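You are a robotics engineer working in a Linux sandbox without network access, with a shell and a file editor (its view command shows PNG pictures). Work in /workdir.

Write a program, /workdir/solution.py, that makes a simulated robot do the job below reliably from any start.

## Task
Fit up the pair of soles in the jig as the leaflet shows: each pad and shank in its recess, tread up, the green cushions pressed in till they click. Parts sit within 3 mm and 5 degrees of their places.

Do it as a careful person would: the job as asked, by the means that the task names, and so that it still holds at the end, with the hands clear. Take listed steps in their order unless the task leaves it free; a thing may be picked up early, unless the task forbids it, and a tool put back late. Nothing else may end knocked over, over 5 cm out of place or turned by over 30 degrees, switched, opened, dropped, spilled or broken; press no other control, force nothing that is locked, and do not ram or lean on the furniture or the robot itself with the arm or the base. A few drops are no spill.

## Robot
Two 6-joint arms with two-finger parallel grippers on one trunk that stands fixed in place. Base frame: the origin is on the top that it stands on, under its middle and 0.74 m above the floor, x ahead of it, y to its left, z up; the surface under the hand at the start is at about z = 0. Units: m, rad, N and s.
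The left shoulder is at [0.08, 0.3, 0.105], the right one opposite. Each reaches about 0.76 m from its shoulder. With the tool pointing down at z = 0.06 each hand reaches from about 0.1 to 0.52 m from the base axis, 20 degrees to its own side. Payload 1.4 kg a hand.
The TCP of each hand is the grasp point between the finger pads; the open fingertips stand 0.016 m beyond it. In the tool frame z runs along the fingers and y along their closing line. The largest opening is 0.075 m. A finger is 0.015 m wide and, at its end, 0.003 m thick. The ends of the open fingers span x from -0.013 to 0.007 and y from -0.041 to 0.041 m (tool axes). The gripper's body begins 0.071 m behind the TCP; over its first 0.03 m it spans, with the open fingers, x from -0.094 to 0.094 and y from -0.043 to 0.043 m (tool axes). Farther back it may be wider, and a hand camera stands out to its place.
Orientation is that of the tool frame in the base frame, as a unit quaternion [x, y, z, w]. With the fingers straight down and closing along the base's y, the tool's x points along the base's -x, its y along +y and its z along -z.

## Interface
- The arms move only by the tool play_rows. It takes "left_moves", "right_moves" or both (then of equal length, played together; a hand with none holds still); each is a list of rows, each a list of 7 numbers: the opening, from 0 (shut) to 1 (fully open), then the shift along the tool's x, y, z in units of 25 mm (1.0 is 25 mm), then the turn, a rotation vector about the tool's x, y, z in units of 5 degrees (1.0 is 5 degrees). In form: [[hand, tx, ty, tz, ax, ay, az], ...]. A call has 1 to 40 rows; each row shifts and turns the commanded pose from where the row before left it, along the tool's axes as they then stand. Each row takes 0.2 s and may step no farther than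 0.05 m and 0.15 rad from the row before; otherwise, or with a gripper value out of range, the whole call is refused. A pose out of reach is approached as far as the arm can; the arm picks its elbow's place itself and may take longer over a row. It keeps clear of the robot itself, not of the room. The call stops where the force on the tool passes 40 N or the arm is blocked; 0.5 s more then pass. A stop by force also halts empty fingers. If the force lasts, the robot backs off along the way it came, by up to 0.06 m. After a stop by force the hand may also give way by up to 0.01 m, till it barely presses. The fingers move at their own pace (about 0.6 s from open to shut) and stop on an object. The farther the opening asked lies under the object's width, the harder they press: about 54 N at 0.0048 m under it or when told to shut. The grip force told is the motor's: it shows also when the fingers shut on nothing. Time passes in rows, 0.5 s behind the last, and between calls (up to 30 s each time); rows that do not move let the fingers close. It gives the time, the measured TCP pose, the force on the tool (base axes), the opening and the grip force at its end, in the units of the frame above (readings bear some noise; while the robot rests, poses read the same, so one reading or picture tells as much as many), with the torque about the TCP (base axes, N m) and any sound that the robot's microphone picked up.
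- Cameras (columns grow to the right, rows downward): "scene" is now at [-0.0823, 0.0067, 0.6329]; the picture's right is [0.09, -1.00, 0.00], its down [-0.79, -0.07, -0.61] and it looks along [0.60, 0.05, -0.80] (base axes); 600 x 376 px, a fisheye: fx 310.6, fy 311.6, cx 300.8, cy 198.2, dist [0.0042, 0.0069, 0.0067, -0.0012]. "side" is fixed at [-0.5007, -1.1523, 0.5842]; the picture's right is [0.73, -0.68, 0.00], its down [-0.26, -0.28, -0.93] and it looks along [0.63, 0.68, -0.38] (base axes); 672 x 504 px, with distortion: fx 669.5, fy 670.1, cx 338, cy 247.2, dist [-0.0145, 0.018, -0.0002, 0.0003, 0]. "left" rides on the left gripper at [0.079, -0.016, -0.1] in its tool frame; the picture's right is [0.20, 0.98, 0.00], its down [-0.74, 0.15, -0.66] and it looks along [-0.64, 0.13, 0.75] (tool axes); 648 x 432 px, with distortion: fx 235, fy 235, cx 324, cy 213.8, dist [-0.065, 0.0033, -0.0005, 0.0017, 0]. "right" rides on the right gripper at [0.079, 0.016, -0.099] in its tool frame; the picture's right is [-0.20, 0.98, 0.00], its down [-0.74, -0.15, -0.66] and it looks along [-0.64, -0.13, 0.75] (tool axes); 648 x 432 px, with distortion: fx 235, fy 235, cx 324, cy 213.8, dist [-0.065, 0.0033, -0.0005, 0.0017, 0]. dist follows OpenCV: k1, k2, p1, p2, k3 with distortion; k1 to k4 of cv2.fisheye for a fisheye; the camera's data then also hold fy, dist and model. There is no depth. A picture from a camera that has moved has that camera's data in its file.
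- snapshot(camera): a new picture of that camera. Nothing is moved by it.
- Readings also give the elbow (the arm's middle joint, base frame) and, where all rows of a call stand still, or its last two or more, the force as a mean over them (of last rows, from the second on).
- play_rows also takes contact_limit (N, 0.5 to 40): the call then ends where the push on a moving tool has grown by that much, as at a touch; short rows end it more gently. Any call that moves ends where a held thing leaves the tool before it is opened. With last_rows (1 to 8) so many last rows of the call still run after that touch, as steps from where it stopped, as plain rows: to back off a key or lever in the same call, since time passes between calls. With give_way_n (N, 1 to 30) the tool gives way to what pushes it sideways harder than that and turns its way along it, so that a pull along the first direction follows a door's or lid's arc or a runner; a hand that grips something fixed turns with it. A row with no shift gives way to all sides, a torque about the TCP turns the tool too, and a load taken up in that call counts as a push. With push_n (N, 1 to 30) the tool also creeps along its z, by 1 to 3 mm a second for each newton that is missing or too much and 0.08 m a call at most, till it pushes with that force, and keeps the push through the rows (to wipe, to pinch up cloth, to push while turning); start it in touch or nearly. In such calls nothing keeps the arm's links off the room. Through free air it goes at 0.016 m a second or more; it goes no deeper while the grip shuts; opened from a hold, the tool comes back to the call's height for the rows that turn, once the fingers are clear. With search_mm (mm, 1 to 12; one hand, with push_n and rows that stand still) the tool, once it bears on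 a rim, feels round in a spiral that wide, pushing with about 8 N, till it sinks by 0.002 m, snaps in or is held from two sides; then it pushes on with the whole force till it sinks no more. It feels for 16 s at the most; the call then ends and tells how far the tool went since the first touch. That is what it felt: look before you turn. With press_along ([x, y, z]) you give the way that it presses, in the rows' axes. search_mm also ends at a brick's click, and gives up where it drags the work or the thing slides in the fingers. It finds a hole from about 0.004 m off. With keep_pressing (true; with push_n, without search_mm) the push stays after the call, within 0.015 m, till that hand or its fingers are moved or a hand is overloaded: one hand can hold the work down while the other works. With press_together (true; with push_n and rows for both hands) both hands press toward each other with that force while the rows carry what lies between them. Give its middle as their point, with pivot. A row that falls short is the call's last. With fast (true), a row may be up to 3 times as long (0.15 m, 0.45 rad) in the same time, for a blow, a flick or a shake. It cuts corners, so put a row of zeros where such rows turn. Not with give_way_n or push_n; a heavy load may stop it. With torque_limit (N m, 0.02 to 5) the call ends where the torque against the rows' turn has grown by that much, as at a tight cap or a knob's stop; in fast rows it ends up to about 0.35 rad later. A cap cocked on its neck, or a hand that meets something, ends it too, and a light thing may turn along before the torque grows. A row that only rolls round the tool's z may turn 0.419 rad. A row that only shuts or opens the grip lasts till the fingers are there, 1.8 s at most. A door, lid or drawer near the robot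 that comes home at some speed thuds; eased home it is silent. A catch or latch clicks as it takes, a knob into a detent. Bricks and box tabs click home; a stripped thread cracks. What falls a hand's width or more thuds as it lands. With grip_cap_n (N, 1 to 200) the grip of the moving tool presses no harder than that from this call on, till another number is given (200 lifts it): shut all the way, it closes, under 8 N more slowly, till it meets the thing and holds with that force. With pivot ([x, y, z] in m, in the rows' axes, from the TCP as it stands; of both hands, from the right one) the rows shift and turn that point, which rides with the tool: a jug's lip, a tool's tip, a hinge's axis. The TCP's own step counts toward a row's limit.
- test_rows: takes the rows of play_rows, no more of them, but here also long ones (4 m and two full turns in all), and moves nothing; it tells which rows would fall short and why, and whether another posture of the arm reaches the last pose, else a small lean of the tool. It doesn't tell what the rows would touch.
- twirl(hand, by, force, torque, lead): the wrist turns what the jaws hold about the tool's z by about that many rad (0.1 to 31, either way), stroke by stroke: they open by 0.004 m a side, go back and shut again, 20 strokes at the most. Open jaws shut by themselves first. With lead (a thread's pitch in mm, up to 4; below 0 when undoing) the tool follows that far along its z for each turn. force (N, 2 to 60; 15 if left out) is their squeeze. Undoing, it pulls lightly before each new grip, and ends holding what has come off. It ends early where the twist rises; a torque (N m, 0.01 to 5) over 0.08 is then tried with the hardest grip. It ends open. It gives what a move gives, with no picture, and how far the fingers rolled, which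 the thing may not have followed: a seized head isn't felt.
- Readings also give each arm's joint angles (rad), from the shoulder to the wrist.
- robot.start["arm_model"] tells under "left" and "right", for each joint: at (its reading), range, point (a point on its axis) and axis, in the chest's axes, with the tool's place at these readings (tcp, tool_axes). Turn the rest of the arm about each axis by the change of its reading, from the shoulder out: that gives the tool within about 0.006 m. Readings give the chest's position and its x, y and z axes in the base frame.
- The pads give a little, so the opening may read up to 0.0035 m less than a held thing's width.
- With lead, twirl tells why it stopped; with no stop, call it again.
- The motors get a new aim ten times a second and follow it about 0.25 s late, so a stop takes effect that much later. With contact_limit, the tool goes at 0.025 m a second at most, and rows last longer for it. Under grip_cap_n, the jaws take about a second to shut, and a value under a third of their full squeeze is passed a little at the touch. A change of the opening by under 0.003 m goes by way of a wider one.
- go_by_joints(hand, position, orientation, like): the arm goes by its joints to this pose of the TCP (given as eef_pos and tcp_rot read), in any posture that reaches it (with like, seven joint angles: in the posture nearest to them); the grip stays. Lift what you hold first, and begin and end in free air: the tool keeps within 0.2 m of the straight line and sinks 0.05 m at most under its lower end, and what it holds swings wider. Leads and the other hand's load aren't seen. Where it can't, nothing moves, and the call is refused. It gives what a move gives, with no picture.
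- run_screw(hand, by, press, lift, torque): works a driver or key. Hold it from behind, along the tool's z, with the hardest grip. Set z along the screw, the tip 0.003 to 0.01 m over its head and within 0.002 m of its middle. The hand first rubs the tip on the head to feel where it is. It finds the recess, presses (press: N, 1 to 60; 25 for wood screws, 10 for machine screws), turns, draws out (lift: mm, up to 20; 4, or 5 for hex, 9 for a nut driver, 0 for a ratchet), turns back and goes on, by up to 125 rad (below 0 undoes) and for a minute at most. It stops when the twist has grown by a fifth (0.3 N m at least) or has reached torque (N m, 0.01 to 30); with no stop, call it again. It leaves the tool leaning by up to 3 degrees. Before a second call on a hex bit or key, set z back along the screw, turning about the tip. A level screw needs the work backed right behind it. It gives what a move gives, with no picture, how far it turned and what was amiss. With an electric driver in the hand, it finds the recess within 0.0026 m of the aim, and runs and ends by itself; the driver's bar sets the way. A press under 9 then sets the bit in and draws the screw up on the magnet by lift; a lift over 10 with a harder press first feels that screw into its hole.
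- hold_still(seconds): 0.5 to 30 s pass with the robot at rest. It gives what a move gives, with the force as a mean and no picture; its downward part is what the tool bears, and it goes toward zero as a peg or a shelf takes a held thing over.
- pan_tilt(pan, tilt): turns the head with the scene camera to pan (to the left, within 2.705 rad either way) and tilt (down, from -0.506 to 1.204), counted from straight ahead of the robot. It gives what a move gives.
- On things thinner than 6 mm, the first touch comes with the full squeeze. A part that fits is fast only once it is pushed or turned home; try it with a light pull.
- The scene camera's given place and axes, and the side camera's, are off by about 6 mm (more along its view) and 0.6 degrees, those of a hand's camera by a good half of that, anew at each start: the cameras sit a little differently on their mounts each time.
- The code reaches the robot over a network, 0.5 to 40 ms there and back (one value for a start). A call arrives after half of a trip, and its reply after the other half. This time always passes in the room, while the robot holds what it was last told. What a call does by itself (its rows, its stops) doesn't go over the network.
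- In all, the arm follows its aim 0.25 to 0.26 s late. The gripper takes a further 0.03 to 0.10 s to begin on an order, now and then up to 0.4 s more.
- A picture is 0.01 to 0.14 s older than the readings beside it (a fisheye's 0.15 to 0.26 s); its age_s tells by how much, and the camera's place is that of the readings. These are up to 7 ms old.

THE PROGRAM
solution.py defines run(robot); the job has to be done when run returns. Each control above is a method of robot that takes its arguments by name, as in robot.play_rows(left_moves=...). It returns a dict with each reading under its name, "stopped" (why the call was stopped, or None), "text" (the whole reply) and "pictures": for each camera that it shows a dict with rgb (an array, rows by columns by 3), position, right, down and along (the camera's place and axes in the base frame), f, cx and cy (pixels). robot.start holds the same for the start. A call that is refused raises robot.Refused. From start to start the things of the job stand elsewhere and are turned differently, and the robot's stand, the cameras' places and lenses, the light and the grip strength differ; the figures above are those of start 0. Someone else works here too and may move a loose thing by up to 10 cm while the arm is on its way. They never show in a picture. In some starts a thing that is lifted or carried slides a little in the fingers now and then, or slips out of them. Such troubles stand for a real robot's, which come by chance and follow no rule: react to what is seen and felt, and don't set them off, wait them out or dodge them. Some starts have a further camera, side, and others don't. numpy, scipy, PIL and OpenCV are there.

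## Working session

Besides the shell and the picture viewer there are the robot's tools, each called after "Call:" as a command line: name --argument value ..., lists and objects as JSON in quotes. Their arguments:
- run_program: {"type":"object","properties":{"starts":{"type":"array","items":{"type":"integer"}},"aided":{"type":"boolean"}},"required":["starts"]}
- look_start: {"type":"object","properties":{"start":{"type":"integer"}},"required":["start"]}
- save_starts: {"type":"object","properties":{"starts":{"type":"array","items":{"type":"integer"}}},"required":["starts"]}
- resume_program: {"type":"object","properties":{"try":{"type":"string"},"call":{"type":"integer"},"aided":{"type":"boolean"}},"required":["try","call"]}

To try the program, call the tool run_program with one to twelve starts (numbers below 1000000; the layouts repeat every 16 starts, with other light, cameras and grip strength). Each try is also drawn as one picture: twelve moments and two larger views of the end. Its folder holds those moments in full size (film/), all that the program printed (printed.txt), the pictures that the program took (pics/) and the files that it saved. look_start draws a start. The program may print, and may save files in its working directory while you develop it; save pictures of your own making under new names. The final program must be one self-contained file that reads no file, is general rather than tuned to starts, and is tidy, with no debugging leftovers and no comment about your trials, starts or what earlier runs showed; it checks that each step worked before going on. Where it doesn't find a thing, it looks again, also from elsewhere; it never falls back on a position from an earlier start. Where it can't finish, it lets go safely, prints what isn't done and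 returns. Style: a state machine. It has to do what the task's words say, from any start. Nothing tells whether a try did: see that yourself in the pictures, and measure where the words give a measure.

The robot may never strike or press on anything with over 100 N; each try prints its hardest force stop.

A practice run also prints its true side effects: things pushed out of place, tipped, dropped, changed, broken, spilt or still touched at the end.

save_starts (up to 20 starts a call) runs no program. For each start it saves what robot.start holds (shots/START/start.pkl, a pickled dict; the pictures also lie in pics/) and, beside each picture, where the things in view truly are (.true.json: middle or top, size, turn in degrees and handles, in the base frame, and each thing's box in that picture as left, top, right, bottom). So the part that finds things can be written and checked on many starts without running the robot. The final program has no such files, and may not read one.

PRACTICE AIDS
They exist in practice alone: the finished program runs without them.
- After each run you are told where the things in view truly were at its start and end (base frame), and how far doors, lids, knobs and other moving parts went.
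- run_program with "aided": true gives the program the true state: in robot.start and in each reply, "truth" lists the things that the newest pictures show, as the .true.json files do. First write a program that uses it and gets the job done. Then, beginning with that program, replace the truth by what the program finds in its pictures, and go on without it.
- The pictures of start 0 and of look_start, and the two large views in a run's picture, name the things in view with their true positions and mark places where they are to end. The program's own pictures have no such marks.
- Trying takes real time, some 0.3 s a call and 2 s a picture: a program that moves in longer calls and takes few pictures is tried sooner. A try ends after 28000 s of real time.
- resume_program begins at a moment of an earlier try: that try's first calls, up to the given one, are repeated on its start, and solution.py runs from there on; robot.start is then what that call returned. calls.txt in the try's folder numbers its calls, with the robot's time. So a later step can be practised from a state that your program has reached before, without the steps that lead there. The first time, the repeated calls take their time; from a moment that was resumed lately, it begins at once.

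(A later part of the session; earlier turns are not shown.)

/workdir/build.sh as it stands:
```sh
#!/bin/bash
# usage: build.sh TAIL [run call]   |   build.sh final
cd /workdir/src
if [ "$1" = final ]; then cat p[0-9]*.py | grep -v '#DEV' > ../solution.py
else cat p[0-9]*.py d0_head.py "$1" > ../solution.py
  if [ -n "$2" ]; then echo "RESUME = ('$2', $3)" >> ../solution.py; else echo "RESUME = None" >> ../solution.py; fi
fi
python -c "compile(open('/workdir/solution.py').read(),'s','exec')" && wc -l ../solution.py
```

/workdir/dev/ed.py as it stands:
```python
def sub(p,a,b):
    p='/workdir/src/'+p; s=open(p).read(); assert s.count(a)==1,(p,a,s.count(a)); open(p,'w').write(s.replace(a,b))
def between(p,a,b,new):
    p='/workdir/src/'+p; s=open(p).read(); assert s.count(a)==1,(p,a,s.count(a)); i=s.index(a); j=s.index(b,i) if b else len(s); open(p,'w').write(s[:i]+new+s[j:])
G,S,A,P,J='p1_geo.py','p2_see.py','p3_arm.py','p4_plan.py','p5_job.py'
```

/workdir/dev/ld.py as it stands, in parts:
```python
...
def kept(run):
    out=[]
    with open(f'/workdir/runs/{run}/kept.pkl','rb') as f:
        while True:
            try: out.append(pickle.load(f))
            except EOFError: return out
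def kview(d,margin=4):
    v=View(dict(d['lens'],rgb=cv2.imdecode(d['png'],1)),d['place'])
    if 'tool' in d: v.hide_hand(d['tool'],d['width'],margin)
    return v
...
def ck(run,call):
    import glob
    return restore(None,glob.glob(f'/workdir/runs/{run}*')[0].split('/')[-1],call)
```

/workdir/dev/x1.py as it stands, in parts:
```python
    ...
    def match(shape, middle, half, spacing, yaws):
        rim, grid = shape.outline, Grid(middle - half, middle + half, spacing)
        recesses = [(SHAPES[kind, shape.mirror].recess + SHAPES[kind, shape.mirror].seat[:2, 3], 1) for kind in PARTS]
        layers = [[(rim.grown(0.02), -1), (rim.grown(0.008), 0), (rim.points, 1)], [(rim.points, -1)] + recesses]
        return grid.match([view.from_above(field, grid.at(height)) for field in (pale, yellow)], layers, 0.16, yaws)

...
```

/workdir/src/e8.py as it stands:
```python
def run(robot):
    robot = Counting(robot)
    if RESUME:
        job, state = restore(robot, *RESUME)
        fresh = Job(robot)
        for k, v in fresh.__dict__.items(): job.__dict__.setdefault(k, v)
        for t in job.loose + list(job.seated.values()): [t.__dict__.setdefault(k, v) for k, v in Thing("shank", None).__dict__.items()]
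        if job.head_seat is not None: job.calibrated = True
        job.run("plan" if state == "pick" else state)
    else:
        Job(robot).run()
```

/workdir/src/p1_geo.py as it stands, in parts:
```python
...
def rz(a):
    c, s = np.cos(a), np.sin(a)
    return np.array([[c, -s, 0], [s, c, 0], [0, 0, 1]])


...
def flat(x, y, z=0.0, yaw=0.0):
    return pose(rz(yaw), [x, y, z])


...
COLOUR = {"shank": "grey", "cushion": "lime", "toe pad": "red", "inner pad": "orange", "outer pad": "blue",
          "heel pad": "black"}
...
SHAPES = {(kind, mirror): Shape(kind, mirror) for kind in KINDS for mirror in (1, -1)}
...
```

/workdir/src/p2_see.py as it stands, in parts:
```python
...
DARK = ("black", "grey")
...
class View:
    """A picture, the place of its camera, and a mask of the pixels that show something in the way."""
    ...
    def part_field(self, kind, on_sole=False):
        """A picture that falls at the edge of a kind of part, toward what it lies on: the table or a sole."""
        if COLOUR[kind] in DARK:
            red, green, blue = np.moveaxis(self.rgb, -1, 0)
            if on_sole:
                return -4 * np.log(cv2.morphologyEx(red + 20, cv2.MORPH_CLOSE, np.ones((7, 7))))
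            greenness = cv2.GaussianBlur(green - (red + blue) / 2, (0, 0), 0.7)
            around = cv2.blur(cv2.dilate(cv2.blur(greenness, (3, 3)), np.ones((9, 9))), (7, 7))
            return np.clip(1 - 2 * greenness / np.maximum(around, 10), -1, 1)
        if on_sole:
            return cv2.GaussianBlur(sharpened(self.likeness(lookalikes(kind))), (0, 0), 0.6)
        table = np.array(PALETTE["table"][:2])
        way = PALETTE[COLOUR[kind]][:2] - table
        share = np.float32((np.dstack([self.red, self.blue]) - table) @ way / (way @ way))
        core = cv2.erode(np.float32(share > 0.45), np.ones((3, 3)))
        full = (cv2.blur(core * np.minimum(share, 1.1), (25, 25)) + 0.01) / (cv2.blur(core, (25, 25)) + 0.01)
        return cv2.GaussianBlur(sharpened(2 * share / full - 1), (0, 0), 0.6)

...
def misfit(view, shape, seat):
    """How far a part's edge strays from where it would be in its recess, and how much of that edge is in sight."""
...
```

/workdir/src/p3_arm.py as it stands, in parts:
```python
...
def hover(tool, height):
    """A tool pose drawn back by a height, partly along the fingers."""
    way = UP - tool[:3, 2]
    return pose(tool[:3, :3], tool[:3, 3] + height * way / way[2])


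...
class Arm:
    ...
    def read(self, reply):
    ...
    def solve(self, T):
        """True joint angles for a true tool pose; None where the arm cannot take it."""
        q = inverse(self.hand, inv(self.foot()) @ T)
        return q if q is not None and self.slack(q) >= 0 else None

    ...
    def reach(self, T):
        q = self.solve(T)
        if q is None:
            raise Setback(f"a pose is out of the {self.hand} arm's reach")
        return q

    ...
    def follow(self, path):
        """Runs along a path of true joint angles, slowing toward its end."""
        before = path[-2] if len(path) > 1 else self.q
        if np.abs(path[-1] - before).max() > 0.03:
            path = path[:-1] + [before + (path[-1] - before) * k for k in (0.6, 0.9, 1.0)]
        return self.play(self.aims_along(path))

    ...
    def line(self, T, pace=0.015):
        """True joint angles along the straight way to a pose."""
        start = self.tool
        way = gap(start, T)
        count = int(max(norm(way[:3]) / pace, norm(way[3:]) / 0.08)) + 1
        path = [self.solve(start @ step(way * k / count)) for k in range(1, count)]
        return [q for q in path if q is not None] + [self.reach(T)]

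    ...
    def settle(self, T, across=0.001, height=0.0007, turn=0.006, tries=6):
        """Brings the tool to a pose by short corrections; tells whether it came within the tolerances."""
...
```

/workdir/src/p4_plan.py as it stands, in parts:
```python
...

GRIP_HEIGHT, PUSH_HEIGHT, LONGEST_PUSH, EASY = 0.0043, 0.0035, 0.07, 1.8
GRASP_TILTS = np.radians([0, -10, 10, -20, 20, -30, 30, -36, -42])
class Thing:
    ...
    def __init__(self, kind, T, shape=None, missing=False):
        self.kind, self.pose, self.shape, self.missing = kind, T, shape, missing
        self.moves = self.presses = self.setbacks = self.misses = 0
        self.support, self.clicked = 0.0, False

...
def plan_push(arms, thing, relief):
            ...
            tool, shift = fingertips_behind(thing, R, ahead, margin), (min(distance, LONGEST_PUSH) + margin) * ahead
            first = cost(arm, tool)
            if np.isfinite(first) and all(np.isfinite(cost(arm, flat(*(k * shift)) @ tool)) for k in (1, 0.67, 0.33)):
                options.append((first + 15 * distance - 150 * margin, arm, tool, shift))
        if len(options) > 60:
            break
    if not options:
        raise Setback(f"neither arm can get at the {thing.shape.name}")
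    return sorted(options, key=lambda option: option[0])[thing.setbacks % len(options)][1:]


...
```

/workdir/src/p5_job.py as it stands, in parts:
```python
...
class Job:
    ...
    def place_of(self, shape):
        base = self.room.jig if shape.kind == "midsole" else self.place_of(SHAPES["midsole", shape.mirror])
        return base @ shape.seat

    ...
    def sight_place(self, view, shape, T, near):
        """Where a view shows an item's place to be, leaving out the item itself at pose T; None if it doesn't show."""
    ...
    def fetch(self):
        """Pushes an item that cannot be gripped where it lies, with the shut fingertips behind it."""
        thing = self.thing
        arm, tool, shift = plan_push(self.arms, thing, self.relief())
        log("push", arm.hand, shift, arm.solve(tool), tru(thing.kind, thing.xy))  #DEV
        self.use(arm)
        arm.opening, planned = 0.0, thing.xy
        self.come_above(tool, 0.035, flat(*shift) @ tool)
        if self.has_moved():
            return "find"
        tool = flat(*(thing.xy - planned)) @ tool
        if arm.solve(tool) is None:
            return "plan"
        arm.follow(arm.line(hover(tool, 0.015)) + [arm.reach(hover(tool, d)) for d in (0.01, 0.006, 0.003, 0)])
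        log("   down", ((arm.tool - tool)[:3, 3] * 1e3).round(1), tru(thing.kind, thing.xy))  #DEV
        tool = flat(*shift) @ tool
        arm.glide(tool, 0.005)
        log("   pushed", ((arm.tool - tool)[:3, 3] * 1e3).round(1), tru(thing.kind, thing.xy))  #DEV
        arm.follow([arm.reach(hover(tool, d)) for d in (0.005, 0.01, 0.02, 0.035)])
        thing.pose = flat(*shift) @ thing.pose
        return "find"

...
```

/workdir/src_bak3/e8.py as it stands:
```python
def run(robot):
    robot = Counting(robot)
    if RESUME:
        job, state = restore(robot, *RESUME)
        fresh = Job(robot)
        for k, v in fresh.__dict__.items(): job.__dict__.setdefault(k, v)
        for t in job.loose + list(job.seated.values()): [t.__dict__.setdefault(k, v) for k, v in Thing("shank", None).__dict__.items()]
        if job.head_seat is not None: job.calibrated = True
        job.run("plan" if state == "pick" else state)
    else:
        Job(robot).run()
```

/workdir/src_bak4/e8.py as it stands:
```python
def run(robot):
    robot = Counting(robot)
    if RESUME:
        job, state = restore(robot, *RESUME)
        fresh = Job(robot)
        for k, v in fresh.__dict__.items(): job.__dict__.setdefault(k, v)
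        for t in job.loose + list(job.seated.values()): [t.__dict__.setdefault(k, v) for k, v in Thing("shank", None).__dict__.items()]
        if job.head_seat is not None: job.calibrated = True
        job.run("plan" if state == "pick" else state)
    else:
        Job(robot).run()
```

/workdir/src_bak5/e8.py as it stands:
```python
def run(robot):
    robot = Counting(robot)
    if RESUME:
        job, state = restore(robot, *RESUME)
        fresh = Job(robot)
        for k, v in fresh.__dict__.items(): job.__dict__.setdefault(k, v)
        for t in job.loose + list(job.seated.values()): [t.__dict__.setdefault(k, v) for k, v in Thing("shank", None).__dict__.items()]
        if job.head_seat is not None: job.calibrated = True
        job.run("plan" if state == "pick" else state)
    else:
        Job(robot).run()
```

```bash
cd /workdir/dev; cat > t_seat0.py <<'E'
from ld import *
import ld,re
log=lambda *a:None
cases=[]
for d in sorted(glob.glob('../runs/02[1-4]*')):
    run=d.split('/')[-1]
    if not glob.glob(d+'/ck/*.pkl'): continue
    K=kept(run); L=open(d+'/log.txt').read().split('\n'); call=None
    for l in L:
        w=l[9:].split()
        if w[:1]==['CK']: call=int(w[1]); st=w[2]
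        if w[:1]==['pic']: pic=int(w[1])
        if w[:1]==['sits'] and w[1] in('left','right'):
            m=re.match(r'\s*sits (left|right) ([a-z ]+) ([\d.inf]+) ([\d.]+) (.*)',l[9:])
            try: job,_=ck(run,call)
            except Exception as e: continue
            shape=SHAPES[m[2],1 if m[1]=='left' else -1]; v=kview(K[pic])
            try: T=job.place_of(shape); place=job.sight_place(v,shape,T,T)
            except Exception as e: print(run,e); continue
            if place is not None and float(m[4])>0.6: cases.append((run,pic,shape.kind,shape.mirror,place,K[pic],float(m[3]),m[5]))
    print(run,len(cases),flush=True)
pickle.dump(cases,open('seatcases.pkl','wb'))
E
python t_seat0.py; cat /tmp/p0.txt /tmp/p1.txt | grep -A1 -E "^(7|15) "
```

```text
   place 0.97 0.57 [ 0.3 -0.  -0.1  1.   0.  -8.7]
   place 0.97 0.85 [ 0.2 -0.1 -0.1  1.6 -0.4 -9.5]
   place 0.85 0.68 [-1.2  0.9 -0.   1.   0.7  1.1]
   place 0.94 0.89 [-0.5  1.6  0.2  0.5 -0.5  1.2]
021_start5 4
   place 0.96 0.53 [ 0.9  1.4  0.1  0.2 -0.2 -1. ]
   place 0.97 0.51 [ 0.   1.   0.   0.2 -0.3 -1.7]
   place 0.86 0.86 [ 1.1  1.2 -0.7 -0.6 -0.3 -4.2]
   place 0.83 0.86 [ 0.3  1.1  0.2 -0.1  0.1  3.7]
   place 0.97 0.64 [ 1.4  0.7 -0.6  0.5 -0.2  5.3]
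   place 0.96 0.9 [ 1.4  1.2  0.2  0.   0.2 -2.8]
   place 0.97 0.79 [ 0.8 -0.7 -1.3 -0.2  0.1  1.4]
   place 0.91 0.72 [-0.9  0.6  0.2 -0.2  0.2  9.9]
022_start0 12
   place 0.96 0.58 [-0.3  1.1  0.1  0.4 -0.2  6.2]
   place 0.97 0.81 [ -0.1  -0.7  -0.1   1.1   0.2 -10.9]
   place 0.97 0.94 [-0.2  0.3  0.4  1.7  0.5  2.9]
   place 0.97 0.58 [-1.3  0.5  0.3  0.5 -0.1 -1.7]
   place 0.97 0.49 [ -0.2  -0.8   0.1   0.4  -0.1 -10.1]
   place 0.96 0.53 [-1.8  0.   0.1 -0.3 -0.1 -1.8]
   place 0.85 0.82 [ 0.7  0.5  0.3  1.6  0.1 -3.7]
   place 0.89 0.78 [-1.  -0.8 -0.   0.4  0.1  2.7]
   place 0.93 0.79 [ 0.8 -0.1  0.3  0.5  0.  -7.2]
   place 0.78 0.66 [-1.6 -0.9  0.3  0.3  0.2  3. ]
022_start12 22
   place 0.96 0.55 [-0.4  0.5 -0.5  0.5 -0.  -4.5]
   place 0.96 0.57 [ 1.1  0.5  0.1  1.2 -0.3  2.1]
   place 0.96 0.53 [ 0.8 -0.9  0.1  0.2  0.2 11.1]
   place 0.97 0.93 [ 0.  -0.7  0.2  0.3  0.7  3.9]
022_start2 26
   place 0.97 0.57 [ 0.7  1.3 -0.2  0.1  0.2 -2.7]
   place 0.97 0.55 [ 0.5  1.9  0.2  0.8 -0.  -1.7]
   place 0.97 0.57 [ -0.1   2.2   0.9   1.7  -0.1 -11.6]
   place 0.94 0.54 [ 1.2  0.6 -0.2  0.2 -0.2  2.1]
   place 0.93 0.82 [ 1.2 -0.2  0.2  0.4 -0.   0.7]
022_start3 31
023_start20 31
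023_start22 31
   place 0.97 0.61 [-1.1  0.2 -0.2 -0.   0.2 -2.4]
   place 0.97 0.6 [ 1.5  1.2 -0.3 -0.4 -0.1  4. ]
   place 0.89 0.86 [-0.7  0.9  0.4 -0.7 -0.1 -4.8]
   place 0.96 0.9 [-0.2 -1.7  0.2  0.8 -0.  -8.8]
   place 0.84 0.68 [ 1.2 -1.7 -0.   0.5 -0.  -5.6]
   place 0.95 0.64 [-0.8 -1.6 -1.4 -1.3 -1.7  1.9]
   place 0.85 0.65 [-1.3 -1.2 -0.9 -0.5 -0.5  4.3]
   place 0.96 0.75 [-0.8 -1.4 -0.4  0.1 -0.1  2.7]
   place 0.95 0.45 [-1.4 -1.5  0.3  0.2  0.2  7.1]
023_start24 40
   place 0.94 0.57 [ 0.4  0.6 -0.   0.8 -0.2 -2.9]
   place 0.96 0.54 [-1.6  0.7  0.1  1.  -0.3  0.4]
   place 0.98 0.48 [-0.1 -0.2  0.2  0.6 -0.1 -3.5]
   place 0.97 0.5 [-0.3 -0.3  0.2  0.8 -0.2  1.3]
   place 0.85 0.87 [  1.9  -0.    0.3   1.2   0.1 -10.5]
   place 0.97 0.8 [-1.1 -0.2  0.5  0.4  0.6 -8.4]
   place 0.85 0.74 [-1.3  0.8  0.3  1.2  0.7  4.8]
   place 0.97 0.51 [-1.1 -1.  -0.1  0.4  0.1  4.4]
   place 0.79 0.67 [-0.8 -0.6  0.   1.5  0.4  3.7]
   place 0.94 0.64 [-1.1 -0.3  0.   0.3  0.1  6. ]
   place 0.92 0.81 [-1.7 -0.   0.  -0.2  0.  11.7]
   place 0.95 0.6 [ 1.   0.5  0.3  0.5 -0.  11.8]
   place 0.96 0.74 [-1.4 -1.2  0.7  0.4 -0.2 13.3]
   place 0.96 0.77 [-2.7 -1.3  0.7  0.4 -0.2 13.3]
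   place 0.96 0.77 [-3.4 -1.5  0.8  0.4 -0.2 13.3]
   place 0.96 0.76 [-3.6 -0.9  0.8  0.4 -0.1 13.4]
   place 0.96 0.76 [-4.2 -1.2  0.7  0.3 -0.2 13.3]
   place 0.9 0.49 [-0.7  0.3  0.7  0.1 -0.3 17. ]
   place 0.97 0.66 [ 0.5  0.   0.5  0.1 -0.3 11.1]
   place 0.97 0.67 [-0.5  0.1  0.5  0.1 -0.3 11.1]
   place 0.97 0.64 [-1.2  0.3  0.5  0.1 -0.3 11.3]
   place 0.97 0.67 [-1.3 -0.3  0.5  0.1 -0.3 11.1]
   place 0.97 0.66 [-1.8 -0.   0.5  0.1 -0.3 11.1]
023_start28 62
   place 0.96 0.57 [ 0.2  0.4 -0.5  0.2 -0.2 -4.7]
   place 0.97 0.54 [-0.4  1.3 -0.1  0.6 -0.2  3.6]
   place 0.95 0.93 [-0.3 -0.5 -0.4  1.4  0.6 -7.4]
   place 0.92 0.86 [-0.4  1.5 -0.2  0.6 -1.1 -6.1]
   place 0.97 0.83 [ 0.2 -0.4 -0.4  1.   0.1  3.8]
   place 0.87 0.72 [  1.6   1.   -0.1   0.1   0.7 -11.9]
   place 0.84 0.75 [ 0.5  0.7  0.   0.5  0.  -0.8]
   place 0.77 0.64 [-0.1  0.3  0.   0.4  0.1  2.6]
   place 0.58 0.56 [-0.4  1.3 -0.1 -0.  -0.  -0.9]
   place 0.89 0.7 [ 1.2 -0.5  0.1  0.5 -0.6 -7.5]
   place 0.94 0.73 [-0.6 -0.1  0.1 -0.1 -0.1 -8.5]
   place 0.94 0.75 [ 0.2 -0.1  0.1 -0.1 -0.1 -8.5]
   place 0.94 0.74 [ 0.7  0.1  0.1 -0.1 -0.1 -8.5]
   place 0.89 0.67 [ 0.7 -2.2  0.4  0.1 -0.2 -5.6]
   place 0.89 0.61 [ 0.8 -2.5  0.5  0.1 -0.2 -5.7]
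   place 0.89 0.63 [ 1.1 -2.3  0.5  0.1 -0.2 -5.8]
   place 0.95 0.48 [-0.4 -0.8 -0.3  0.1 -0.4  3.3]
   place 0.95 0.5 [-0.7 -0.8 -0.3  0.1 -0.4  3.5]
   place 0.95 0.5 [-0.9 -0.7 -0.3  0.1 -0.4  3.5]
   place 0.88 0.76 [-0.4  0.1 -0.1 -0.2 -0.1 -0.1]
   place 0.88 0.78 [-0.4  0.1 -0.1 -0.2 -0.1 -0. ]
   place 0.88 0.78 [-0.4  0.1 -0.1 -0.2 -0.1 -0. ]
024_start36 82
   place 0.97 0.58 [-1.   0.7 -0.3  0.7 -0.2 -0.3]
   place 0.97 0.56 [-0.8  1.3 -0.   1.1 -0.2 -0.8]
   place 0.91 0.73 [ 0.8 -0.  -0.1  0.8 -0.7  1.2]
   place 0.89 0.87 [0.1 1.7 0.1 1.1 0.1 5.8]
   place 0.95 0.43 [ 0.6  0.  -0.3  0.8  0.2 -3.8]
   place 0.89 0.86 [ 0.1  1.7 -0.3  0.5  0.1 -0.5]
   place 0.82 0.67 [-0.7 -1.3 -1.2 -0.   0.2  4.7]
   place 0.96 0.79 [ 0.3 -0.1  0.2  1.6  0.   5.9]
   place 0.91 0.45 [-0.9  1.6  0.   0.2 -0.   8.9]
   place 0.95 0.65 [0.3 0.8 0.2 0.7 0.4 3.7]
   place 0.96 0.78 [ 0.1  0.7 -0.1  0.2 -0.2  1.6]
   place 0.96 0.78 [-0.1  0.7 -0.1  0.2 -0.2  1.6]
   place 0.96 0.78 [-0.2  0.7 -0.1  0.2 -0.2  1.6]
   place 0.96 0.75 [-0.2  0.8 -0.1  0.1 -0.2  1.9]
   place 0.96 0.77 [-0.3  0.7 -0.1  0.2 -0.2  1.6]
   place 0.94 0.4 [ 1.1  1.  -0.1  0.1  0.   6.8]
   place 0.93 0.44 [ 0.5  1.  -0.1  0.1  0.   6.7]
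   place 0.96 0.78 [ 0.7  1.2  0.3  0.6 -0.1  5.9]
   place 0.96 0.75 [ 0.4  1.3  0.4  0.6 -0.1  5.8]
   place 0.96 0.78 [ 0.3  1.   0.3  0.6 -0.1  5.9]
   place 0.96 0.73 [ 0.   1.   0.3  0.5 -0.2  6. ]
024_start37 102
   place 0.94 0.57 [ 1.3  0.8 -0.3  2.  -0.2 -0. ]
   place 0.96 0.56 [-1.2  2.  -0.4  2.1 -0.2 -3.4]
   place 0.96 0.56 [ 1.1  1.8 -0.2  1.8 -0.2  2.6]
   place 0.96 0.63 [ 1.1  1.  -0.4  1.4 -0.1 -1.2]
   place 0.97 0.94 [-0.8 -0.7 -0.2  2.4  1.2  5.7]
   place 0.96 0.9 [-1.6 -1.  -0.2 -0.8  0.6  4.6]
   place 0.98 0.72 [ 0.8 -1.3 -0.3  1.4 -0.4 -6.8]
   place 0.77 0.72 [-2.5 -0.9 -0.4  0.6  0.2  6.9]
   place 0.78 0.77 [-0.3 -0.6 -0.5  0.7  0.6 -7.3]
   place 0.94 0.75 [ 0.9 -1.5 -0.2  0.2  0.  -7.2]
   place 0.95 0.39 [-1.   1.3 -0.3  0.7  0.2 -2.3]
   place 0.98 0.67 [-2.4 -0.8 -0.2 -0.5  0.2 12.7]
   place 0.97 0.73 [-0.3  0.  -0.2  0.2 -0.2 -3.3]
   place 0.98 0.78 [-0.   0.1 -0.2  0.3 -0.2 -3.4]
   place 0.98 0.78 [ 0.2  0.1 -0.1  0.3 -0.2 -3.4]
   place 0.98 0.76 [ 0.2 -0.  -0.2  0.2 -0.2 -3.3]
   place 0.98 0.75 [ 0.4  0.  -0.2  0.2 -0.2 -3.3]
   place 0.96 0.47 [ 1.4 -0.9 -0.  -0.1 -0.3 10.4]
   place 0.95 0.5 [ 0.4 -0.9  0.  -0.1 -0.3 10.3]
   place 0.95 0.5 [-0.2 -0.7  0.  -0.1 -0.3 10.3]
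   place 0.98 0.7 [-1.3 -0.8 -0.3 -0.   0.  12.6]
   place 0.98 0.75 [-1.4 -1.4 -0.3 -0.   0.  12.6]
   place 0.98 0.67 [-2.  -1.1 -0.3 -0.   0.1 12.5]
024_start39 124
   place 0.96 0.57 [-0.7  0.1 -0.5  0.1  0.2  1.7]
   place 0.96 0.59 [ 1.2  0.8 -0.5  0.6 -0.2  3.3]
   place 0.95 0.63 [-0.3  1.8 -0.1  1.1 -0.1 -0.8]
   place 0.93 0.63 [-0.8  0.5 -0.4  0.6  0.1  0.5]
024_start40 128
   place 0.96 0.57 [ 0.   1.3 -0.1  0.6 -0.3  1.8]
   place 0.97 0.57 [-1.   0.8  0.   1.  -0.1 -0.1]
   place 0.97 0.53 [-1.1  0.7 -0.1 -0.2  0.1 -0.7]
   place 0.83 0.92 [-0.7  0.1  0.2  0.6  0.  -1.2]
   place 0.96 0.88 [  0.9  -1.4  -0.   -0.6  -0.1 -11.3]
   place 0.97 0.53 [-1.8 -0.3  0.1  0.4  0.   0.1]
   place 0.95 0.82 [ 0.5 -1.   0.2 -0.2 -0.  -5.7]
   place 0.82 0.82 [-1.1 -0.4 -0.  -0.1  0.1 -1.4]
   place 0.97 0.62 [-1.7 -0.6 -0.3  0.1  0.1  4.2]
   place 0.93 0.67 [-2.3 -0.   0.3 -0.3 -0.3 13.4]
024_start41 138
   place 0.96 0.61 [-0.9  2.1 -0.5  0.7 -0.2 -8.2]
   place 0.93 0.85 [-1.1  1.4 -0.5  0.5  0.1 -6. ]
   place 0.97 0.88 [-0.8  1.3 -0.   1.7 -0.3 -6.7]
   place 0.96 0.61 [ -0.4   1.8  -0.7   0.4  -0.1 -10.1]
   place 0.93 0.86 [-1.1  1.6 -0.5  0.6  0.3 -8.4]
   place 0.97 0.88 [-0.8  1.4 -0.3  1.4 -0.2 -9.4]
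   place 0.96 0.57 [ 1.   2.5 -0.9  1.  -0.  -1.9]
   place 0.96 0.57 [ 1.1  0.9 -0.9  0.6 -0.1  1. ]
   place 0.97 0.74 [ 1.1 -0.4 -0.4 -0.1 -0.5  0.7]
   place 0.94 0.84 [ 0.4  0.4 -0.6  1.1 -0.2 -1.3]
   place 0.84 0.64 [ 2.1  0.6  0.2  1.8 -0.8  0.3]
   place 0.97 0.54 [ 2.   0.7 -0.5  0.9 -0.  -4.1]
   place 0.93 0.88 [ 0.1 -0.6 -1.1  0.4 -0.2  2.4]
   place 0.82 0.62 [-0.3  0.9 -0.8  0.7  0.   0.2]
   place 0.96 0.43 [-1.5  1.1 -0.6  0.  -0.2  7.4]
   place 0.96 0.79 [ 0.8 -1.2 -0.8 -0.2  0.  -0.1]
024_start42 154
15 jig [ 0.37  -0.058] -90.0
    mid v19 r0 0s | mid v24 l0 0s | sha v20 l0 l0 m2.5/3 4s | sha v15 r-30 r0 m2.4/5 5s | cus v29 l0 m2.0/4 7s | cus v19 r0 m2.0/7 8s | toe v20 r0 r-10 m1.6/1 7s | toe v24 l-20 m0.6/1 1s | inn[ 0.6  -0.35] v12 DRAG(r 0.08 t0.87) r-20 m3.9/4 18s | inn v24 l0 l-20 m5.0/3 7s | out v15 l-20 r0 m4.0/3 12s | out v15 r10 m3.8/3 3s | hee v19 r0 r0 m3.9/5 12s | hee[0.18 0.31] v17 DRAG(l 0.08 t0.45) l0 r0 m3.8/4 43s
```

```bash
cd /workdir/dev; ps aux | grep t_plan | head -3; tail -3 /tmp/p0.txt | cut -c1-400; cat > t_seat1.py <<'E'
from ld import *
import collections
cases=pickle.load(open('seatcases.pkl','rb'))
V=[kview(c[5]) for c in cases]
orig=View.part_field
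def variant(w,k):
    def f(self,kind,on_sole=False):
        if COLOUR[kind] in DARK and on_sole:
            red=self.rgb[...,0]
            return -4*np.log(cv2.morphologyEx(red+20,cv2.MORPH_CLOSE,np.ones((k,k))))+w*cv2.GaussianBlur(np.clip(self.blue-self.red,-0.1,0.3),(0,0),0.8)*(kind=='shank')
        return orig(self,kind,on_sole)
    return f
for name,f in [('now',orig),('w6',variant(6,7)),('w12',variant(12,7)),('k5',variant(0,5)),('k5w8',variant(8,5))]:
    View.part_field=f; R=collections.defaultdict(list)
    for c,v in zip(cases,V):
        sh=SHAPES[c[2],c[3]]
        if name!='now' and COLOUR[c[2]] not in DARK: continue
        s,seen=misfit(v,sh,c[4])
        if seen<0.6: continue
        off=[misfit(v,sh,c[4]@flat(*(0.0045*rz(a)[:2,0])))[0] for a in np.arange(6)*1.05]
        R[c[2]].append((s,min(off),np.median(off),c[0],c[1]))
    for k,r in R.items():
        a=np.array([x[:3] for x in r])*1e3; w=np.argsort(-a[:,0])[:3]
        print(name,k,len(a),'true',np.percentile(a[:,0],[50,90,100]).round(1),'off min',np.percentile(a[:,1],[0,10,50]).round(1),[(r[i][3][4:],r[i][4]) for i in w])
E
python t_seat1.py
```

```text
agent     8024  0.0  0.0   4320  2676 ?        S    03:55   0:00 grep t_plan
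    mid v19 r0 0s | mid v24 l0 0s | sha v25 l0 r0 m2.6/4 6s | sha v18 r0 r0 m2.4/5 6s | cus v20 l0 m2.0/4 8s | cus v23 r0 m2.0/7 6s | toe v19 r0 r-10 m1.6/1 5s | toe v21 l0 r20 m1.2/2 5s | inn v15 r-10 r0 m4.7/3 5s | inn v27 l-20 m5.0/3 2s | out v26 l0 r0 m4.0/3 10s | out v21 r-10 m3.4/3 2s | hee v17 r0 r0 m3.9/5 7s | hee v18 l0 m3.8/4 2s
6 jig [ 0.37  -0.268] -90.0
    mid v9 r10 0s | mid v24 r0 r0 11s | sha v24 l-10 r0 m2.6/6 6s | sha v19 r0 m2.4/6 1s | cus v18 l-30 r0 m2.0/7 13s | cus v14 r-20 r0 m1.9/7 11s | toe v18 r0 m1.7/1 1s | toe v30 r0 m1.7/1 2s | inn v20 r0 m4.7/4 3s | inn v29 r0 m3.8/4 4s | out v27 l0 r0 m4.0/4 9s | out v18 r0 m3.9/4 4s | hee[ 0.63 -0.67] v6 DRAG(r 0.08 t0.87) DRAG(r 0.08 t0.70) r20R r0 m4.0/5 21s | hee v33 r-10 m4.2/4 2s
now cushion 13 true [1.1 1.4 1.4] off min [3.7 3.7 3.9] [('start39', 71), ('start40', 67), ('start12', 113)]
now toe pad 27 true [1.3 2.3 2.8] off min [2.7 4.  4.3] [('start24', 106), ('start37', 132), ('start39', 134)]
now shank 38 true [1.3 4.3 4.9] off min [3.3 3.5 3.8] [('start42', 52), ('start42', 62), ('start42', 53)]
now outer pad 27 true [1.8 2.5 2.8] off min [3.2 3.7 4. ] [('start24', 124), ('start28', 207), ('start39', 124)]
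now heel pad 27 true [1.1 1.7 2.8] off min [3.6 3.7 3.9] [('start39', 91), ('start36', 74), ('start39', 134)]
now inner pad 22 true [0.9 1.9 2.7] off min [3.3 3.4 3.6] [('start37', 74), ('start42', 114), ('start24', 112)]
w6 shank 38 true [1.2 1.6 4.3] off min [3.2 3.4 3.8] [('start42', 64), ('start36', 141), ('start42', 62)]
w6 heel pad 27 true [1.1 1.7 2.8] off min [3.6 3.7 3.9] [('start39', 91), ('start36', 74), ('start39', 134)]
w12 shank 38 true [1.1 1.5 3.7] off min [3.3 3.4 3.7] [('start36', 141), ('start42', 62), ('start39', 134)]
w12 heel pad 27 true [1.1 1.7 2.8] off min [3.6 3.7 3.9] [('start39', 91), ('start36', 74), ('start39', 134)]
k5 shank 38 true [1.3 4.5 5.3] off min [3.4 3.5 3.9] [('start42', 62), ('start42', 52), ('start42', 53)]
k5 heel pad 27 true [1.  1.7 2.8] off min [3.6 3.7 3.9] [('start39', 91), ('start36', 74), ('start28', 205)]
k5w8 shank 38 true [1.2 3.9 5.2] off min [3.3 3.4 3.8] [('start42', 51), ('start42', 62), ('start42', 64)]
k5w8 heel pad 27 true [1.  1.7 2.8] off min [3.6 3.7 3.9] [('start39', 91), ('start36', 74), ('start28', 205)]
```

```bash
cd /workdir/dev; tail -2 /tmp/p0.txt; python - <<'E'
from ed import *
sub(S,'''                return -4 * np.log(cv2.morphologyEx(red + 20, cv2.MORPH_CLOSE, np.ones((7, 7))))
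''','''                darkness = -4 * np.log(cv2.morphologyEx(red + 20, cv2.MORPH_CLOSE, np.ones((7, 7))))
                bluish = cv2.GaussianBlur(np.clip(self.blue - self.red, -0.1, 0.3), (0, 0), 0.8)
                return darkness + 12 * bluish * (kind == "shank")
''')
E
```

```text
7 jig [ 0.37  -0.274] -90.0
    mid v16 r0 0s | mid v22 r0 1s | sha v22 l-20 r0 m2.6/6 7s | sha v20 r0 m2.4/6 1s | cus v26 l0 r0 m2.0/7 12s | cus v19 r0 m1.9/7 7s | toe v15 r-30 r0 m1.7/1 9s | toe v19 l30 r0 m1.7/1 10s | inn v15 r-20 r0 m4.7/4 16s | inn v28 l0 r0 m4.6/4 17s | out v26 r0 m4.2/4 3s | out v17 r-10 m3.9/4 3s | hee v18 r0 m4.0/5 2s | hee v20 r0 m3.8/5 3s
```

```bash
cd /workdir/dev; python - <<'E'
from ed import *
sub(P,"0.0043, 0.0035, 0.07, 1.8","0.0043, 0.003, 0.07, 1.8")
sub(P,"self.moves = self.presses = self.setbacks = self.misses = 0","self.moves = self.pushes = self.presses = self.setbacks = self.misses = 0")
sub(P,"[thing.setbacks % len(options)][1:]","[(thing.setbacks + thing.pushes // 4) % len(options)][1:]")
sub(J,'''        tool = flat(*(thing.xy - planned)) @ tool
        if arm.solve(tool) is None:
            return "plan"
        arm.follow(arm.line(hover(tool, 0.015)) + [arm.reach(hover(tool, d)) for d in (0.01, 0.006, 0.003, 0)])
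''','''        tool = flat(*(thing.xy - planned), -0.001 * min(thing.pushes, 4)) @ tool
        thing.pushes += 1
        arm.follow(arm.line(hover(tool, 0.015)) + [arm.reach(hover(tool, d)) for d in (0.01, 0.006, 0.003, 0)])
        arm.settle(tool, across=0.004, height=0.0015, turn=0.05, tries=2)
''')
E
cd ..; ./build.sh e8.py
```

```text
2140 ../solution.py
```

Call:
run_program --starts '[56,57,58,49,50,63,48,54]' --aided true

```text
start 56: the program ran to its end; ended at 1103 s after 710 calls; force stops 0; side effects: none; picture: runs/028_start56/film.png
truly, at the start (base frame, m): right midsole middle [0.377, 0.269, 0.012], turned -87.0 degrees; heel pad middle [0.408, -0.366, 0.006], turned -158.0 degrees; shank middle [0.31, 0.367, 0.005], turned 124.0 degrees; right inner pad middle [0.292, 0.461, 0.006], turned -27.0 degrees; right toe pad middle [0.133, 0.217, 0.006], turned 98.0 degrees; left midsole middle [0.33, -0.15, 0.012], turned 95.0 degrees; heel pad middle [0.551, 0.416, 0.006], turned 68.0 degrees; shank middle [0.553, -0.257, 0.005], turned 102.0 degrees; left outer pad middle [0.409, 0.45, 0.006], turned -89.0 degrees; left inner pad middle [0.313, -0.293, 0.006], turned -133.0 degrees; left toe pad middle [0.459, -0.267, 0.006], turned 138.0 degrees; heel cushion middle [0.548, 0.331, 0.005], turned -103.0 degrees; heel cushion middle [0.543, -0.338, 0.005], turned -118.0 degrees; leaflet middle [0.653, 0.016, 0.133], turned -90.0 degrees
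truly, at the end (base frame, m): right midsole middle [0.369, 0.085, 0.022], turned -90.0 degrees; heel pad middle [0.263, -0.03, 0.036], turned -89.0 degrees; shank middle [0.356, 0.091, 0.035], turned -90.0 degrees; right outer pad middle [0.415, 0.108, 0.036], turned -90.0 degrees; right inner pad middle [0.427, 0.061, 0.036], turned -90.0 degrees; right toe pad middle [0.471, 0.083, 0.036], turned -91.0 degrees; left midsole middle [0.369, -0.025, 0.022], turned -89.0 degrees; heel pad middle [0.262, 0.088, 0.036], turned -91.0 degrees; shank middle [0.357, -0.032, 0.035], turned -90.0 degrees; left outer pad middle [0.416, -0.049, 0.036], turned -88.0 degrees; left inner pad middle [0.426, -0.001, 0.036], turned -89.0 degrees; left toe pad middle [0.471, -0.023, 0.036], turned -89.0 degrees; heel cushion middle [0.309, 0.088, 0.035], turned -93.0 degrees; heel cushion middle [0.309, -0.028, 0.035], turned -118.0 degrees; heel clamp plate middle [0.185, -0.88, 0.015], turned -90.0 degrees; plate rest middle [0.255, -0.88, 0.006], turned -90.0 degrees
fetch: neither arm can get at the right heel pad
fetch: neither arm can get at the left heel pad
both soles are fitted up

start 57: the program ran to its end; ended at 1222 s after 808 calls; force stops 0; side effects: none; picture: runs/028_start57/film.png
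truly, at the start (base frame, m): right midsole middle [0.397, -0.037, 0.012], turned -73.0 degrees; heel pad middle [0.431, -0.678, 0.006], turned 30.0 degrees; shank middle [0.22, 0.153, 0.005], turned -131.0 degrees; right outer pad middle [0.255, -0.634, 0.006], turned -115.0 degrees; right inner pad middle [0.587, 0.083, 0.006], turned 57.0 degrees; right toe pad middle [0.113, -0.02, 0.006], turned 91.0 degrees; left midsole middle [0.393, -0.501, 0.012], turned -99.0 degrees; heel pad middle [0.097, 0.142, 0.006], turned 96.0 degrees; shank middle [0.285, -0.715, 0.005], turned 45.0 degrees; left outer pad middle [0.291, 0.223, 0.006], turned -63.0 degrees; left inner pad middle [0.171, -0.564, 0.006], turned -108.0 degrees; left toe pad middle [0.548, -0.737, 0.006], turned 22.0 degrees; heel cushion middle [0.391, 0.155, 0.005], turned -116.0 degrees; heel cushion middle [0.38, -0.611, 0.005], turned -168.0 degrees
truly, at the end (base frame, m): right midsole middle [0.369, -0.215, 0.022], turned -90.0 degrees; heel pad middle [0.263, -0.328, 0.036], turned -89.0 degrees; shank middle [0.356, -0.208, 0.035], turned -91.0 degrees; right outer pad middle [0.415, -0.191, 0.036], turned -91.0 degrees; right inner pad middle [0.427, -0.239, 0.036], turned -90.0 degrees; right toe pad middle [0.472, -0.217, 0.036], turned -90.0 degrees; left midsole middle [0.369, -0.325, 0.022], turned -89.0 degrees; heel pad middle [0.262, -0.213, 0.036], turned -91.0 degrees; shank middle [0.356, -0.332, 0.035], turned -89.0 degrees; left outer pad middle [0.416, -0.349, 0.036], turned -89.0 degrees; left inner pad middle [0.426, -0.3, 0.036], turned -90.0 degrees; left toe pad middle [0.472, -0.322, 0.036], turned -90.0 degrees; heel cushion middle [0.309, -0.212, 0.035], turned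 -126.0 degrees; heel cushion middle [0.309, -0.328, 0.035], turned -165.0 degrees
both soles are fitted up

start 58: the program ran to its end; ended at 1172 s after 760 calls; force stops 0; side effects: none; picture: runs/028_start58/film.png
truly, at the start (base frame, m): right midsole middle [0.374, 0.128, 0.012], turned -85.0 degrees; heel pad middle [0.288, -0.399, 0.006], turned 148.0 degrees; shank middle [0.273, 0.28, 0.005], turned -55.0 degrees; right outer pad middle [0.189, -0.347, 0.006], turned -123.0 degrees; right inner pad middle [0.366, 0.287, 0.006], turned -7.0 degrees; right toe pad middle [0.636, 0.183, 0.006], turned -73.0 degrees; left midsole middle [0.405, -0.267, 0.012], turned 79.0 degrees; heel pad middle [0.53, 0.375, 0.006], turned -112.0 degrees; shank middle [0.404, -0.424, 0.005], turned 100.0 degrees; left outer pad middle [0.14, 0.129, 0.006], turned 63.0 degrees; left inner pad middle [0.502, -0.411, 0.006], turned -5.0 degrees; left toe pad middle [0.377, -0.56, 0.006], turned 99.0 degrees; heel cushion middle [0.179, 0.232, 0.005], turned 47.0 degrees; heel cushion middle [0.107, -0.431, 0.005], turned -105.0 degrees; leaflet middle [0.658, -0.187, 0.133], turned -91.0 degrees
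truly, at the end (base frame, m): right midsole middle [0.369, -0.015, 0.022], turned -90.0 degrees; heel pad middle [0.263, -0.128, 0.036], turned -89.0 degrees; shank middle [0.356, -0.008, 0.035], turned -89.0 degrees; right outer pad middle [0.415, 0.01, 0.036], turned -91.0 degrees; right inner pad middle [0.427, -0.038, 0.036], turned -89.0 degrees; right toe pad middle [0.471, -0.015, 0.036], turned -90.0 degrees; left midsole middle [0.369, -0.125, 0.022], turned -90.0 degrees; heel pad middle [0.263, -0.013, 0.036], turned -90.0 degrees; shank middle [0.356, -0.132, 0.035], turned -90.0 degrees; left outer pad middle [0.415, -0.15, 0.036], turned -90.0 degrees; left inner pad middle [0.426, -0.101, 0.036], turned -90.0 degrees; left toe pad middle [0.471, -0.124, 0.036], turned -90.0 degrees; heel cushion middle [0.309, -0.013, 0.035], turned 48.0 degrees; heel cushion middle [0.309, -0.128, 0.035], turned -116.0 degrees; heel clamp plate middle [0.185, -0.98, 0.015], turned -90.0 degrees
pick: the right arm would come too near to the robot
pick: the right arm would come too near to the robot
pick: the right arm would come too near to the robot
pick: the right arm would come too near to the robot
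pick: the right arm would come too near to the robot
pick: a pose is out of the right arm's reach
both soles are fitted up

start 49: the program ran to its end; ended at 1191 s after 753 calls; force stops 0; side effects: none; picture: runs/028_start49/film.png
truly, at the start (base frame, m): right midsole middle [0.37, 0.224, 0.012], turned -88.0 degrees; heel pad middle [0.17, -0.208, 0.006], turned 118.0 degrees; shank middle [0.426, 0.547, 0.005], turned -90.0 degrees; right outer pad middle [0.266, -0.386, 0.006], turned -106.0 degrees; right inner pad middle [0.15, 0.262, 0.006], turned -119.0 degrees; right toe pad middle [0.132, 0.062, 0.006], turned 14.0 degrees; left midsole middle [0.352, -0.206, 0.012], turned -91.0 degrees; heel pad middle [0.379, 0.346, 0.006], turned 100.0 degrees; shank middle [0.345, -0.446, 0.005], turned 67.0 degrees; left outer pad middle [0.526, 0.341, 0.006], turned -135.0 degrees; left inner pad middle [0.494, -0.31, 0.006], turned 67.0 degrees; left toe pad middle [0.148, -0.077, 0.006], turned -63.0 degrees; heel cushion middle [0.525, 0.408, 0.005], turned 5.0 degrees; heel cushion middle [0.241, -0.31, 0.005], turned 19.0 degrees; leaflet middle [0.644, 0.004, 0.133], turned -91.0 degrees
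truly, at the end (base frame, m): right midsole middle [0.37, 0.086, 0.022], turned -90.0 degrees; heel pad middle [0.262, -0.027, 0.036], turned -90.0 degrees; shank middle [0.357, 0.093, 0.035], turned -90.0 degrees; right outer pad middle [0.416, 0.111, 0.036], turned -90.0 degrees; right inner pad middle [0.427, 0.062, 0.036], turned -90.0 degrees; right toe pad middle [0.472, 0.086, 0.036], turned -90.0 degrees; left midsole middle [0.369, -0.025, 0.022], turned -90.0 degrees; heel pad middle [0.264, 0.088, 0.036], turned -91.0 degrees; shank middle [0.356, -0.031, 0.035], turned -90.0 degrees; left outer pad middle [0.415, -0.05, 0.036], turned -90.0 degrees; left inner pad middle [0.426, -0.001, 0.036], turned -91.0 degrees; left toe pad middle [0.472, -0.024, 0.036], turned -91.0 degrees; heel cushion middle [0.31, 0.088, 0.035], turned -5.0 degrees; heel cushion middle [0.309, -0.028, 0.035], turned 19.0 degrees; heel clamp plate middle [0.185, -0.88, 0.015], turned -90.0 degrees; plate rest middle [0.255, -0.88, 0.006], turned -90.0 degrees
pick: the left arm would come too near to the robot
pick: the left arm would come too near to the robot
both soles are fitted up

start 50: the program ran to its end; ended at 1185 s after 729 calls; force stops 0; side effects: none; picture: runs/028_start50/film.png
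truly, at the start (base frame, m): right midsole middle [0.37, 0.124, 0.012], turned -88.0 degrees; heel pad middle [0.645, -0.41, 0.006], turned -106.0 degrees; shank middle [0.099, 0.174, 0.005], turned -149.0 degrees; right outer pad middle [0.299, -0.499, 0.006], turned -72.0 degrees; right inner pad middle [0.36, 0.341, 0.006], turned -44.0 degrees; right toe pad middle [0.261, 0.375, 0.006], turned 40.0 degrees; left midsole middle [0.353, -0.262, 0.012], turned 86.0 degrees; heel pad middle [0.101, 0.023, 0.006], turned 129.0 degrees; shank middle [0.426, -0.48, 0.005], turned 30.0 degrees; left outer pad middle [0.558, 0.191, 0.006], turned -48.0 degrees; left inner pad middle [0.539, -0.443, 0.006], turned 135.0 degrees; left toe pad middle [0.368, -0.389, 0.006], turned -40.0 degrees; heel cushion middle [0.371, 0.231, 0.005], turned -96.0 degrees; heel cushion middle [0.172, -0.471, 0.005], turned -111.0 degrees; leaflet middle [0.642, -0.079, 0.133], turned -86.0 degrees
truly, at the end (base frame, m): right midsole middle [0.371, -0.014, 0.022], turned -90.0 degrees; heel pad middle [0.264, -0.128, 0.036], turned -90.0 degrees; shank middle [0.358, -0.007, 0.035], turned -90.0 degrees; right outer pad middle [0.417, 0.01, 0.036], turned -91.0 degrees; right inner pad middle [0.428, -0.037, 0.036], turned -90.0 degrees; right toe pad middle [0.473, -0.015, 0.036], turned -90.0 degrees; left midsole middle [0.371, -0.125, 0.022], turned -90.0 degrees; heel pad middle [0.265, -0.011, 0.036], turned -90.0 degrees; shank middle [0.358, -0.132, 0.035], turned -91.0 degrees; left outer pad middle [0.418, -0.149, 0.036], turned -91.0 degrees; left inner pad middle [0.428, -0.102, 0.036], turned -90.0 degrees; left toe pad middle [0.473, -0.123, 0.036], turned -90.0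 degrees; heel cushion middle [0.311, -0.011, 0.035], turned -97.0 degrees; heel cushion middle [0.311, -0.128, 0.035], turned -111.0 degrees; heel clamp plate middle [0.185, -0.98, 0.015], turned -90.0 degrees
both soles are fitted up

start 63: the program ran to its end; ended at 1194 s after 754 calls; force stops 0; side effects: none; picture: runs/028_start63/film.png
truly, at the start (base frame, m): right midsole middle [0.37, 0.124, 0.012], turned -88.0 degrees; heel pad middle [0.393, -0.388, 0.006], turned -36.0 degrees; shank middle [0.417, 0.463, 0.005], turned 155.0 degrees; right outer pad middle [0.216, -0.406, 0.006], turned -102.0 degrees; right inner pad middle [0.455, 0.243, 0.006], turned 99.0 degrees; right toe pad middle [0.284, 0.287, 0.006], turned -33.0 degrees; left midsole middle [0.35, -0.276, 0.012], turned -93.0 degrees; heel pad middle [0.176, 0.309, 0.006], turned 163.0 degrees; shank middle [0.542, -0.573, 0.005], turned 47.0 degrees; left outer pad middle [0.573, 0.262, 0.006], turned -41.0 degrees; left inner pad middle [0.599, -0.353, 0.006], turned -98.0 degrees; left toe pad middle [0.301, -0.392, 0.006], turned -70.0 degrees; heel cushion middle [0.357, 0.212, 0.005], turned 177.0 degrees; heel cushion middle [0.294, -0.487, 0.005], turned -53.0 degrees
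truly, at the end (base frame, m): right midsole middle [0.369, -0.015, 0.022], turned -90.0 degrees; heel pad middle [0.263, -0.128, 0.036], turned -90.0 degrees; shank middle [0.356, -0.008, 0.035], turned -90.0 degrees; right outer pad middle [0.415, 0.009, 0.036], turned -91.0 degrees; right inner pad middle [0.427, -0.039, 0.036], turned -90.0 degrees; right toe pad middle [0.472, -0.018, 0.036], turned -91.0 degrees; left midsole middle [0.369, -0.125, 0.022], turned -90.0 degrees; heel pad middle [0.263, -0.012, 0.036], turned -90.0 degrees; shank middle [0.356, -0.131, 0.035], turned -89.0 degrees; left outer pad middle [0.415, -0.149, 0.036], turned -91.0 degrees; left inner pad middle [0.426, -0.101, 0.036], turned -90.0 degrees; left toe pad middle [0.471, -0.123, 0.036], turned -90.0 degrees; heel cushion middle [0.309, -0.012, 0.035], turned 176.0 degrees; heel cushion middle [0.309, -0.127, 0.035], turned -52.0 degrees; heel clamp plate middle [0.185, -0.98, 0.015], turned -90.0 degrees
both soles are fitted up

start 48: the program ran to its end; ended at 733 s after 436 calls; force stops 0; side effects: none; picture: runs/028_start48/film.png
truly, at the start (base frame, m): right midsole middle [0.369, 0.136, 0.012], turned -177.0 degrees; heel pad middle [0.179, -0.332, 0.006], turned -90.0 degrees; shank middle [0.523, 0.164, 0.005], turned 130.0 degrees; right outer pad middle [0.334, -0.609, 0.006], turned -73.0 degrees; right inner pad middle [0.228, 0.125, 0.006], turned 170.0 degrees; right toe pad middle [0.115, 0.182, 0.006], turned 68.0 degrees; left midsole middle [0.389, -0.371, 0.012], turned -97.0 degrees; heel pad middle [0.41, 0.355, 0.006], turned -52.0 degrees; shank middle [0.274, -0.677, 0.005], turned -118.0 degrees; left outer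 pad middle [0.537, 0.033, 0.006], turned 100.0 degrees; left inner pad middle [0.586, -0.507, 0.006], turned -89.0 degrees; left toe pad middle [0.43, -0.593, 0.006], turned -52.0 degrees; heel cushion middle [0.527, 0.288, 0.005], turned -132.0 degrees; heel cushion middle [0.315, -0.535, 0.005], turned 5.0 degrees; leaflet middle [0.658, -0.227, 0.133], turned -90.0 degrees
truly, at the end (base frame, m): right midsole middle [0.371, -0.114, 0.022], turned -90.0 degrees; heel pad middle [0.179, -0.332, 0.006], turned -90.0 degrees; shank middle [0.358, -0.108, 0.035], turned -91.0 degrees; right outer pad middle [0.334, -0.609, 0.006], turned -73.0 degrees; right inner pad middle [0.228, 0.125, 0.006], turned 170.0 degrees; right toe pad middle [0.115, 0.182, 0.006], turned 68.0 degrees; left midsole middle [0.369, -0.225, 0.022], turned -90.0 degrees; heel pad middle [0.41, 0.355, 0.006], turned -52.0 degrees; shank middle [0.356, -0.232, 0.035], turned -89.0 degrees; left outer pad middle [0.537, 0.033, 0.006], turned 100.0 degrees; left inner pad middle [0.586, -0.507, 0.006], turned -89.0 degrees; left toe pad middle [0.43, -0.593, 0.006], turned -52.0 degrees; heel cushion middle [0.311, -0.112, 0.035], turned -131.0 degrees; heel cushion middle [0.309, -0.228, 0.035], turned 7.0 degrees
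place: a pose is out of the left arm's reach
not done: right cushion not in place, left toe pad not in place, right toe pad not in place, left inner pad not in place, right inner pad not in place, left outer pad not in place, right outer pad not in place, left heel pad not in place, right heel pad not in place

start 54: the program ran to its end; ended at 1100 s after 726 calls; force stops 0; side effects: none; picture: runs/028_start54/film.png
truly, at the start (base frame, m): right midsole middle [0.408, -0.083, 0.012], turned 84.0 degrees; heel pad middle [0.63, -0.671, 0.006], turned -129.0 degrees; shank middle [0.474, 0.05, 0.005], turned -114.0 degrees; right outer pad middle [0.197, -0.583, 0.006], turned -111.0 degrees; right inner pad middle [0.285, 0.042, 0.006], turned 164.0 degrees; right toe pad middle [0.214, -0.065, 0.006], turned -59.0 degrees; left midsole middle [0.16, -0.477, 0.012], turned 89.0 degrees; heel pad middle [0.357, 0.08, 0.006], turned -110.0 degrees; shank middle [0.392, -0.447, 0.005], turned 177.0 degrees; left outer pad middle [0.277, 0.177, 0.006], turned -79.0 degrees; left inner pad middle [0.358, -0.589, 0.006], turned -173.0 degrees; left toe pad middle [0.101, -0.621, 0.006], turned -85.0 degrees; heel cushion middle [0.582, 0.118, 0.005], turned -87.0 degrees; heel cushion middle [0.538, -0.527, 0.005], turned -173.0 degrees; leaflet middle [0.664, -0.251, 0.133], turned -89.0 degrees
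truly, at the end (base frame, m): right midsole middle [0.369, -0.214, 0.022], turned -89.0 degrees; heel pad middle [0.264, -0.329, 0.036], turned -90.0 degrees; shank middle [0.356, -0.207, 0.035], turned -90.0 degrees; right outer pad middle [0.416, -0.189, 0.036], turned -90.0 degrees; right inner pad middle [0.426, -0.237, 0.036], turned -91.0 degrees; right toe pad middle [0.472, -0.214, 0.036], turned -89.0 degrees; left midsole middle [0.371, -0.325, 0.022], turned -90.0 degrees; heel pad middle [0.263, -0.213, 0.036], turned -89.0 degrees; shank middle [0.358, -0.332, 0.035], turned -90.0 degrees; left outer pad middle [0.417, -0.349, 0.036], turned -90.0 degrees; left inner pad middle [0.427, -0.301, 0.036], turned -90.0 degrees; left toe pad middle [0.473, -0.323, 0.036], turned -90.0 degrees; heel cushion middle [0.309, -0.213, 0.035], turned -97.0 degrees; heel cushion middle [0.311, -0.328, 0.035], turned -174.0 degrees
both soles are fitted up
```

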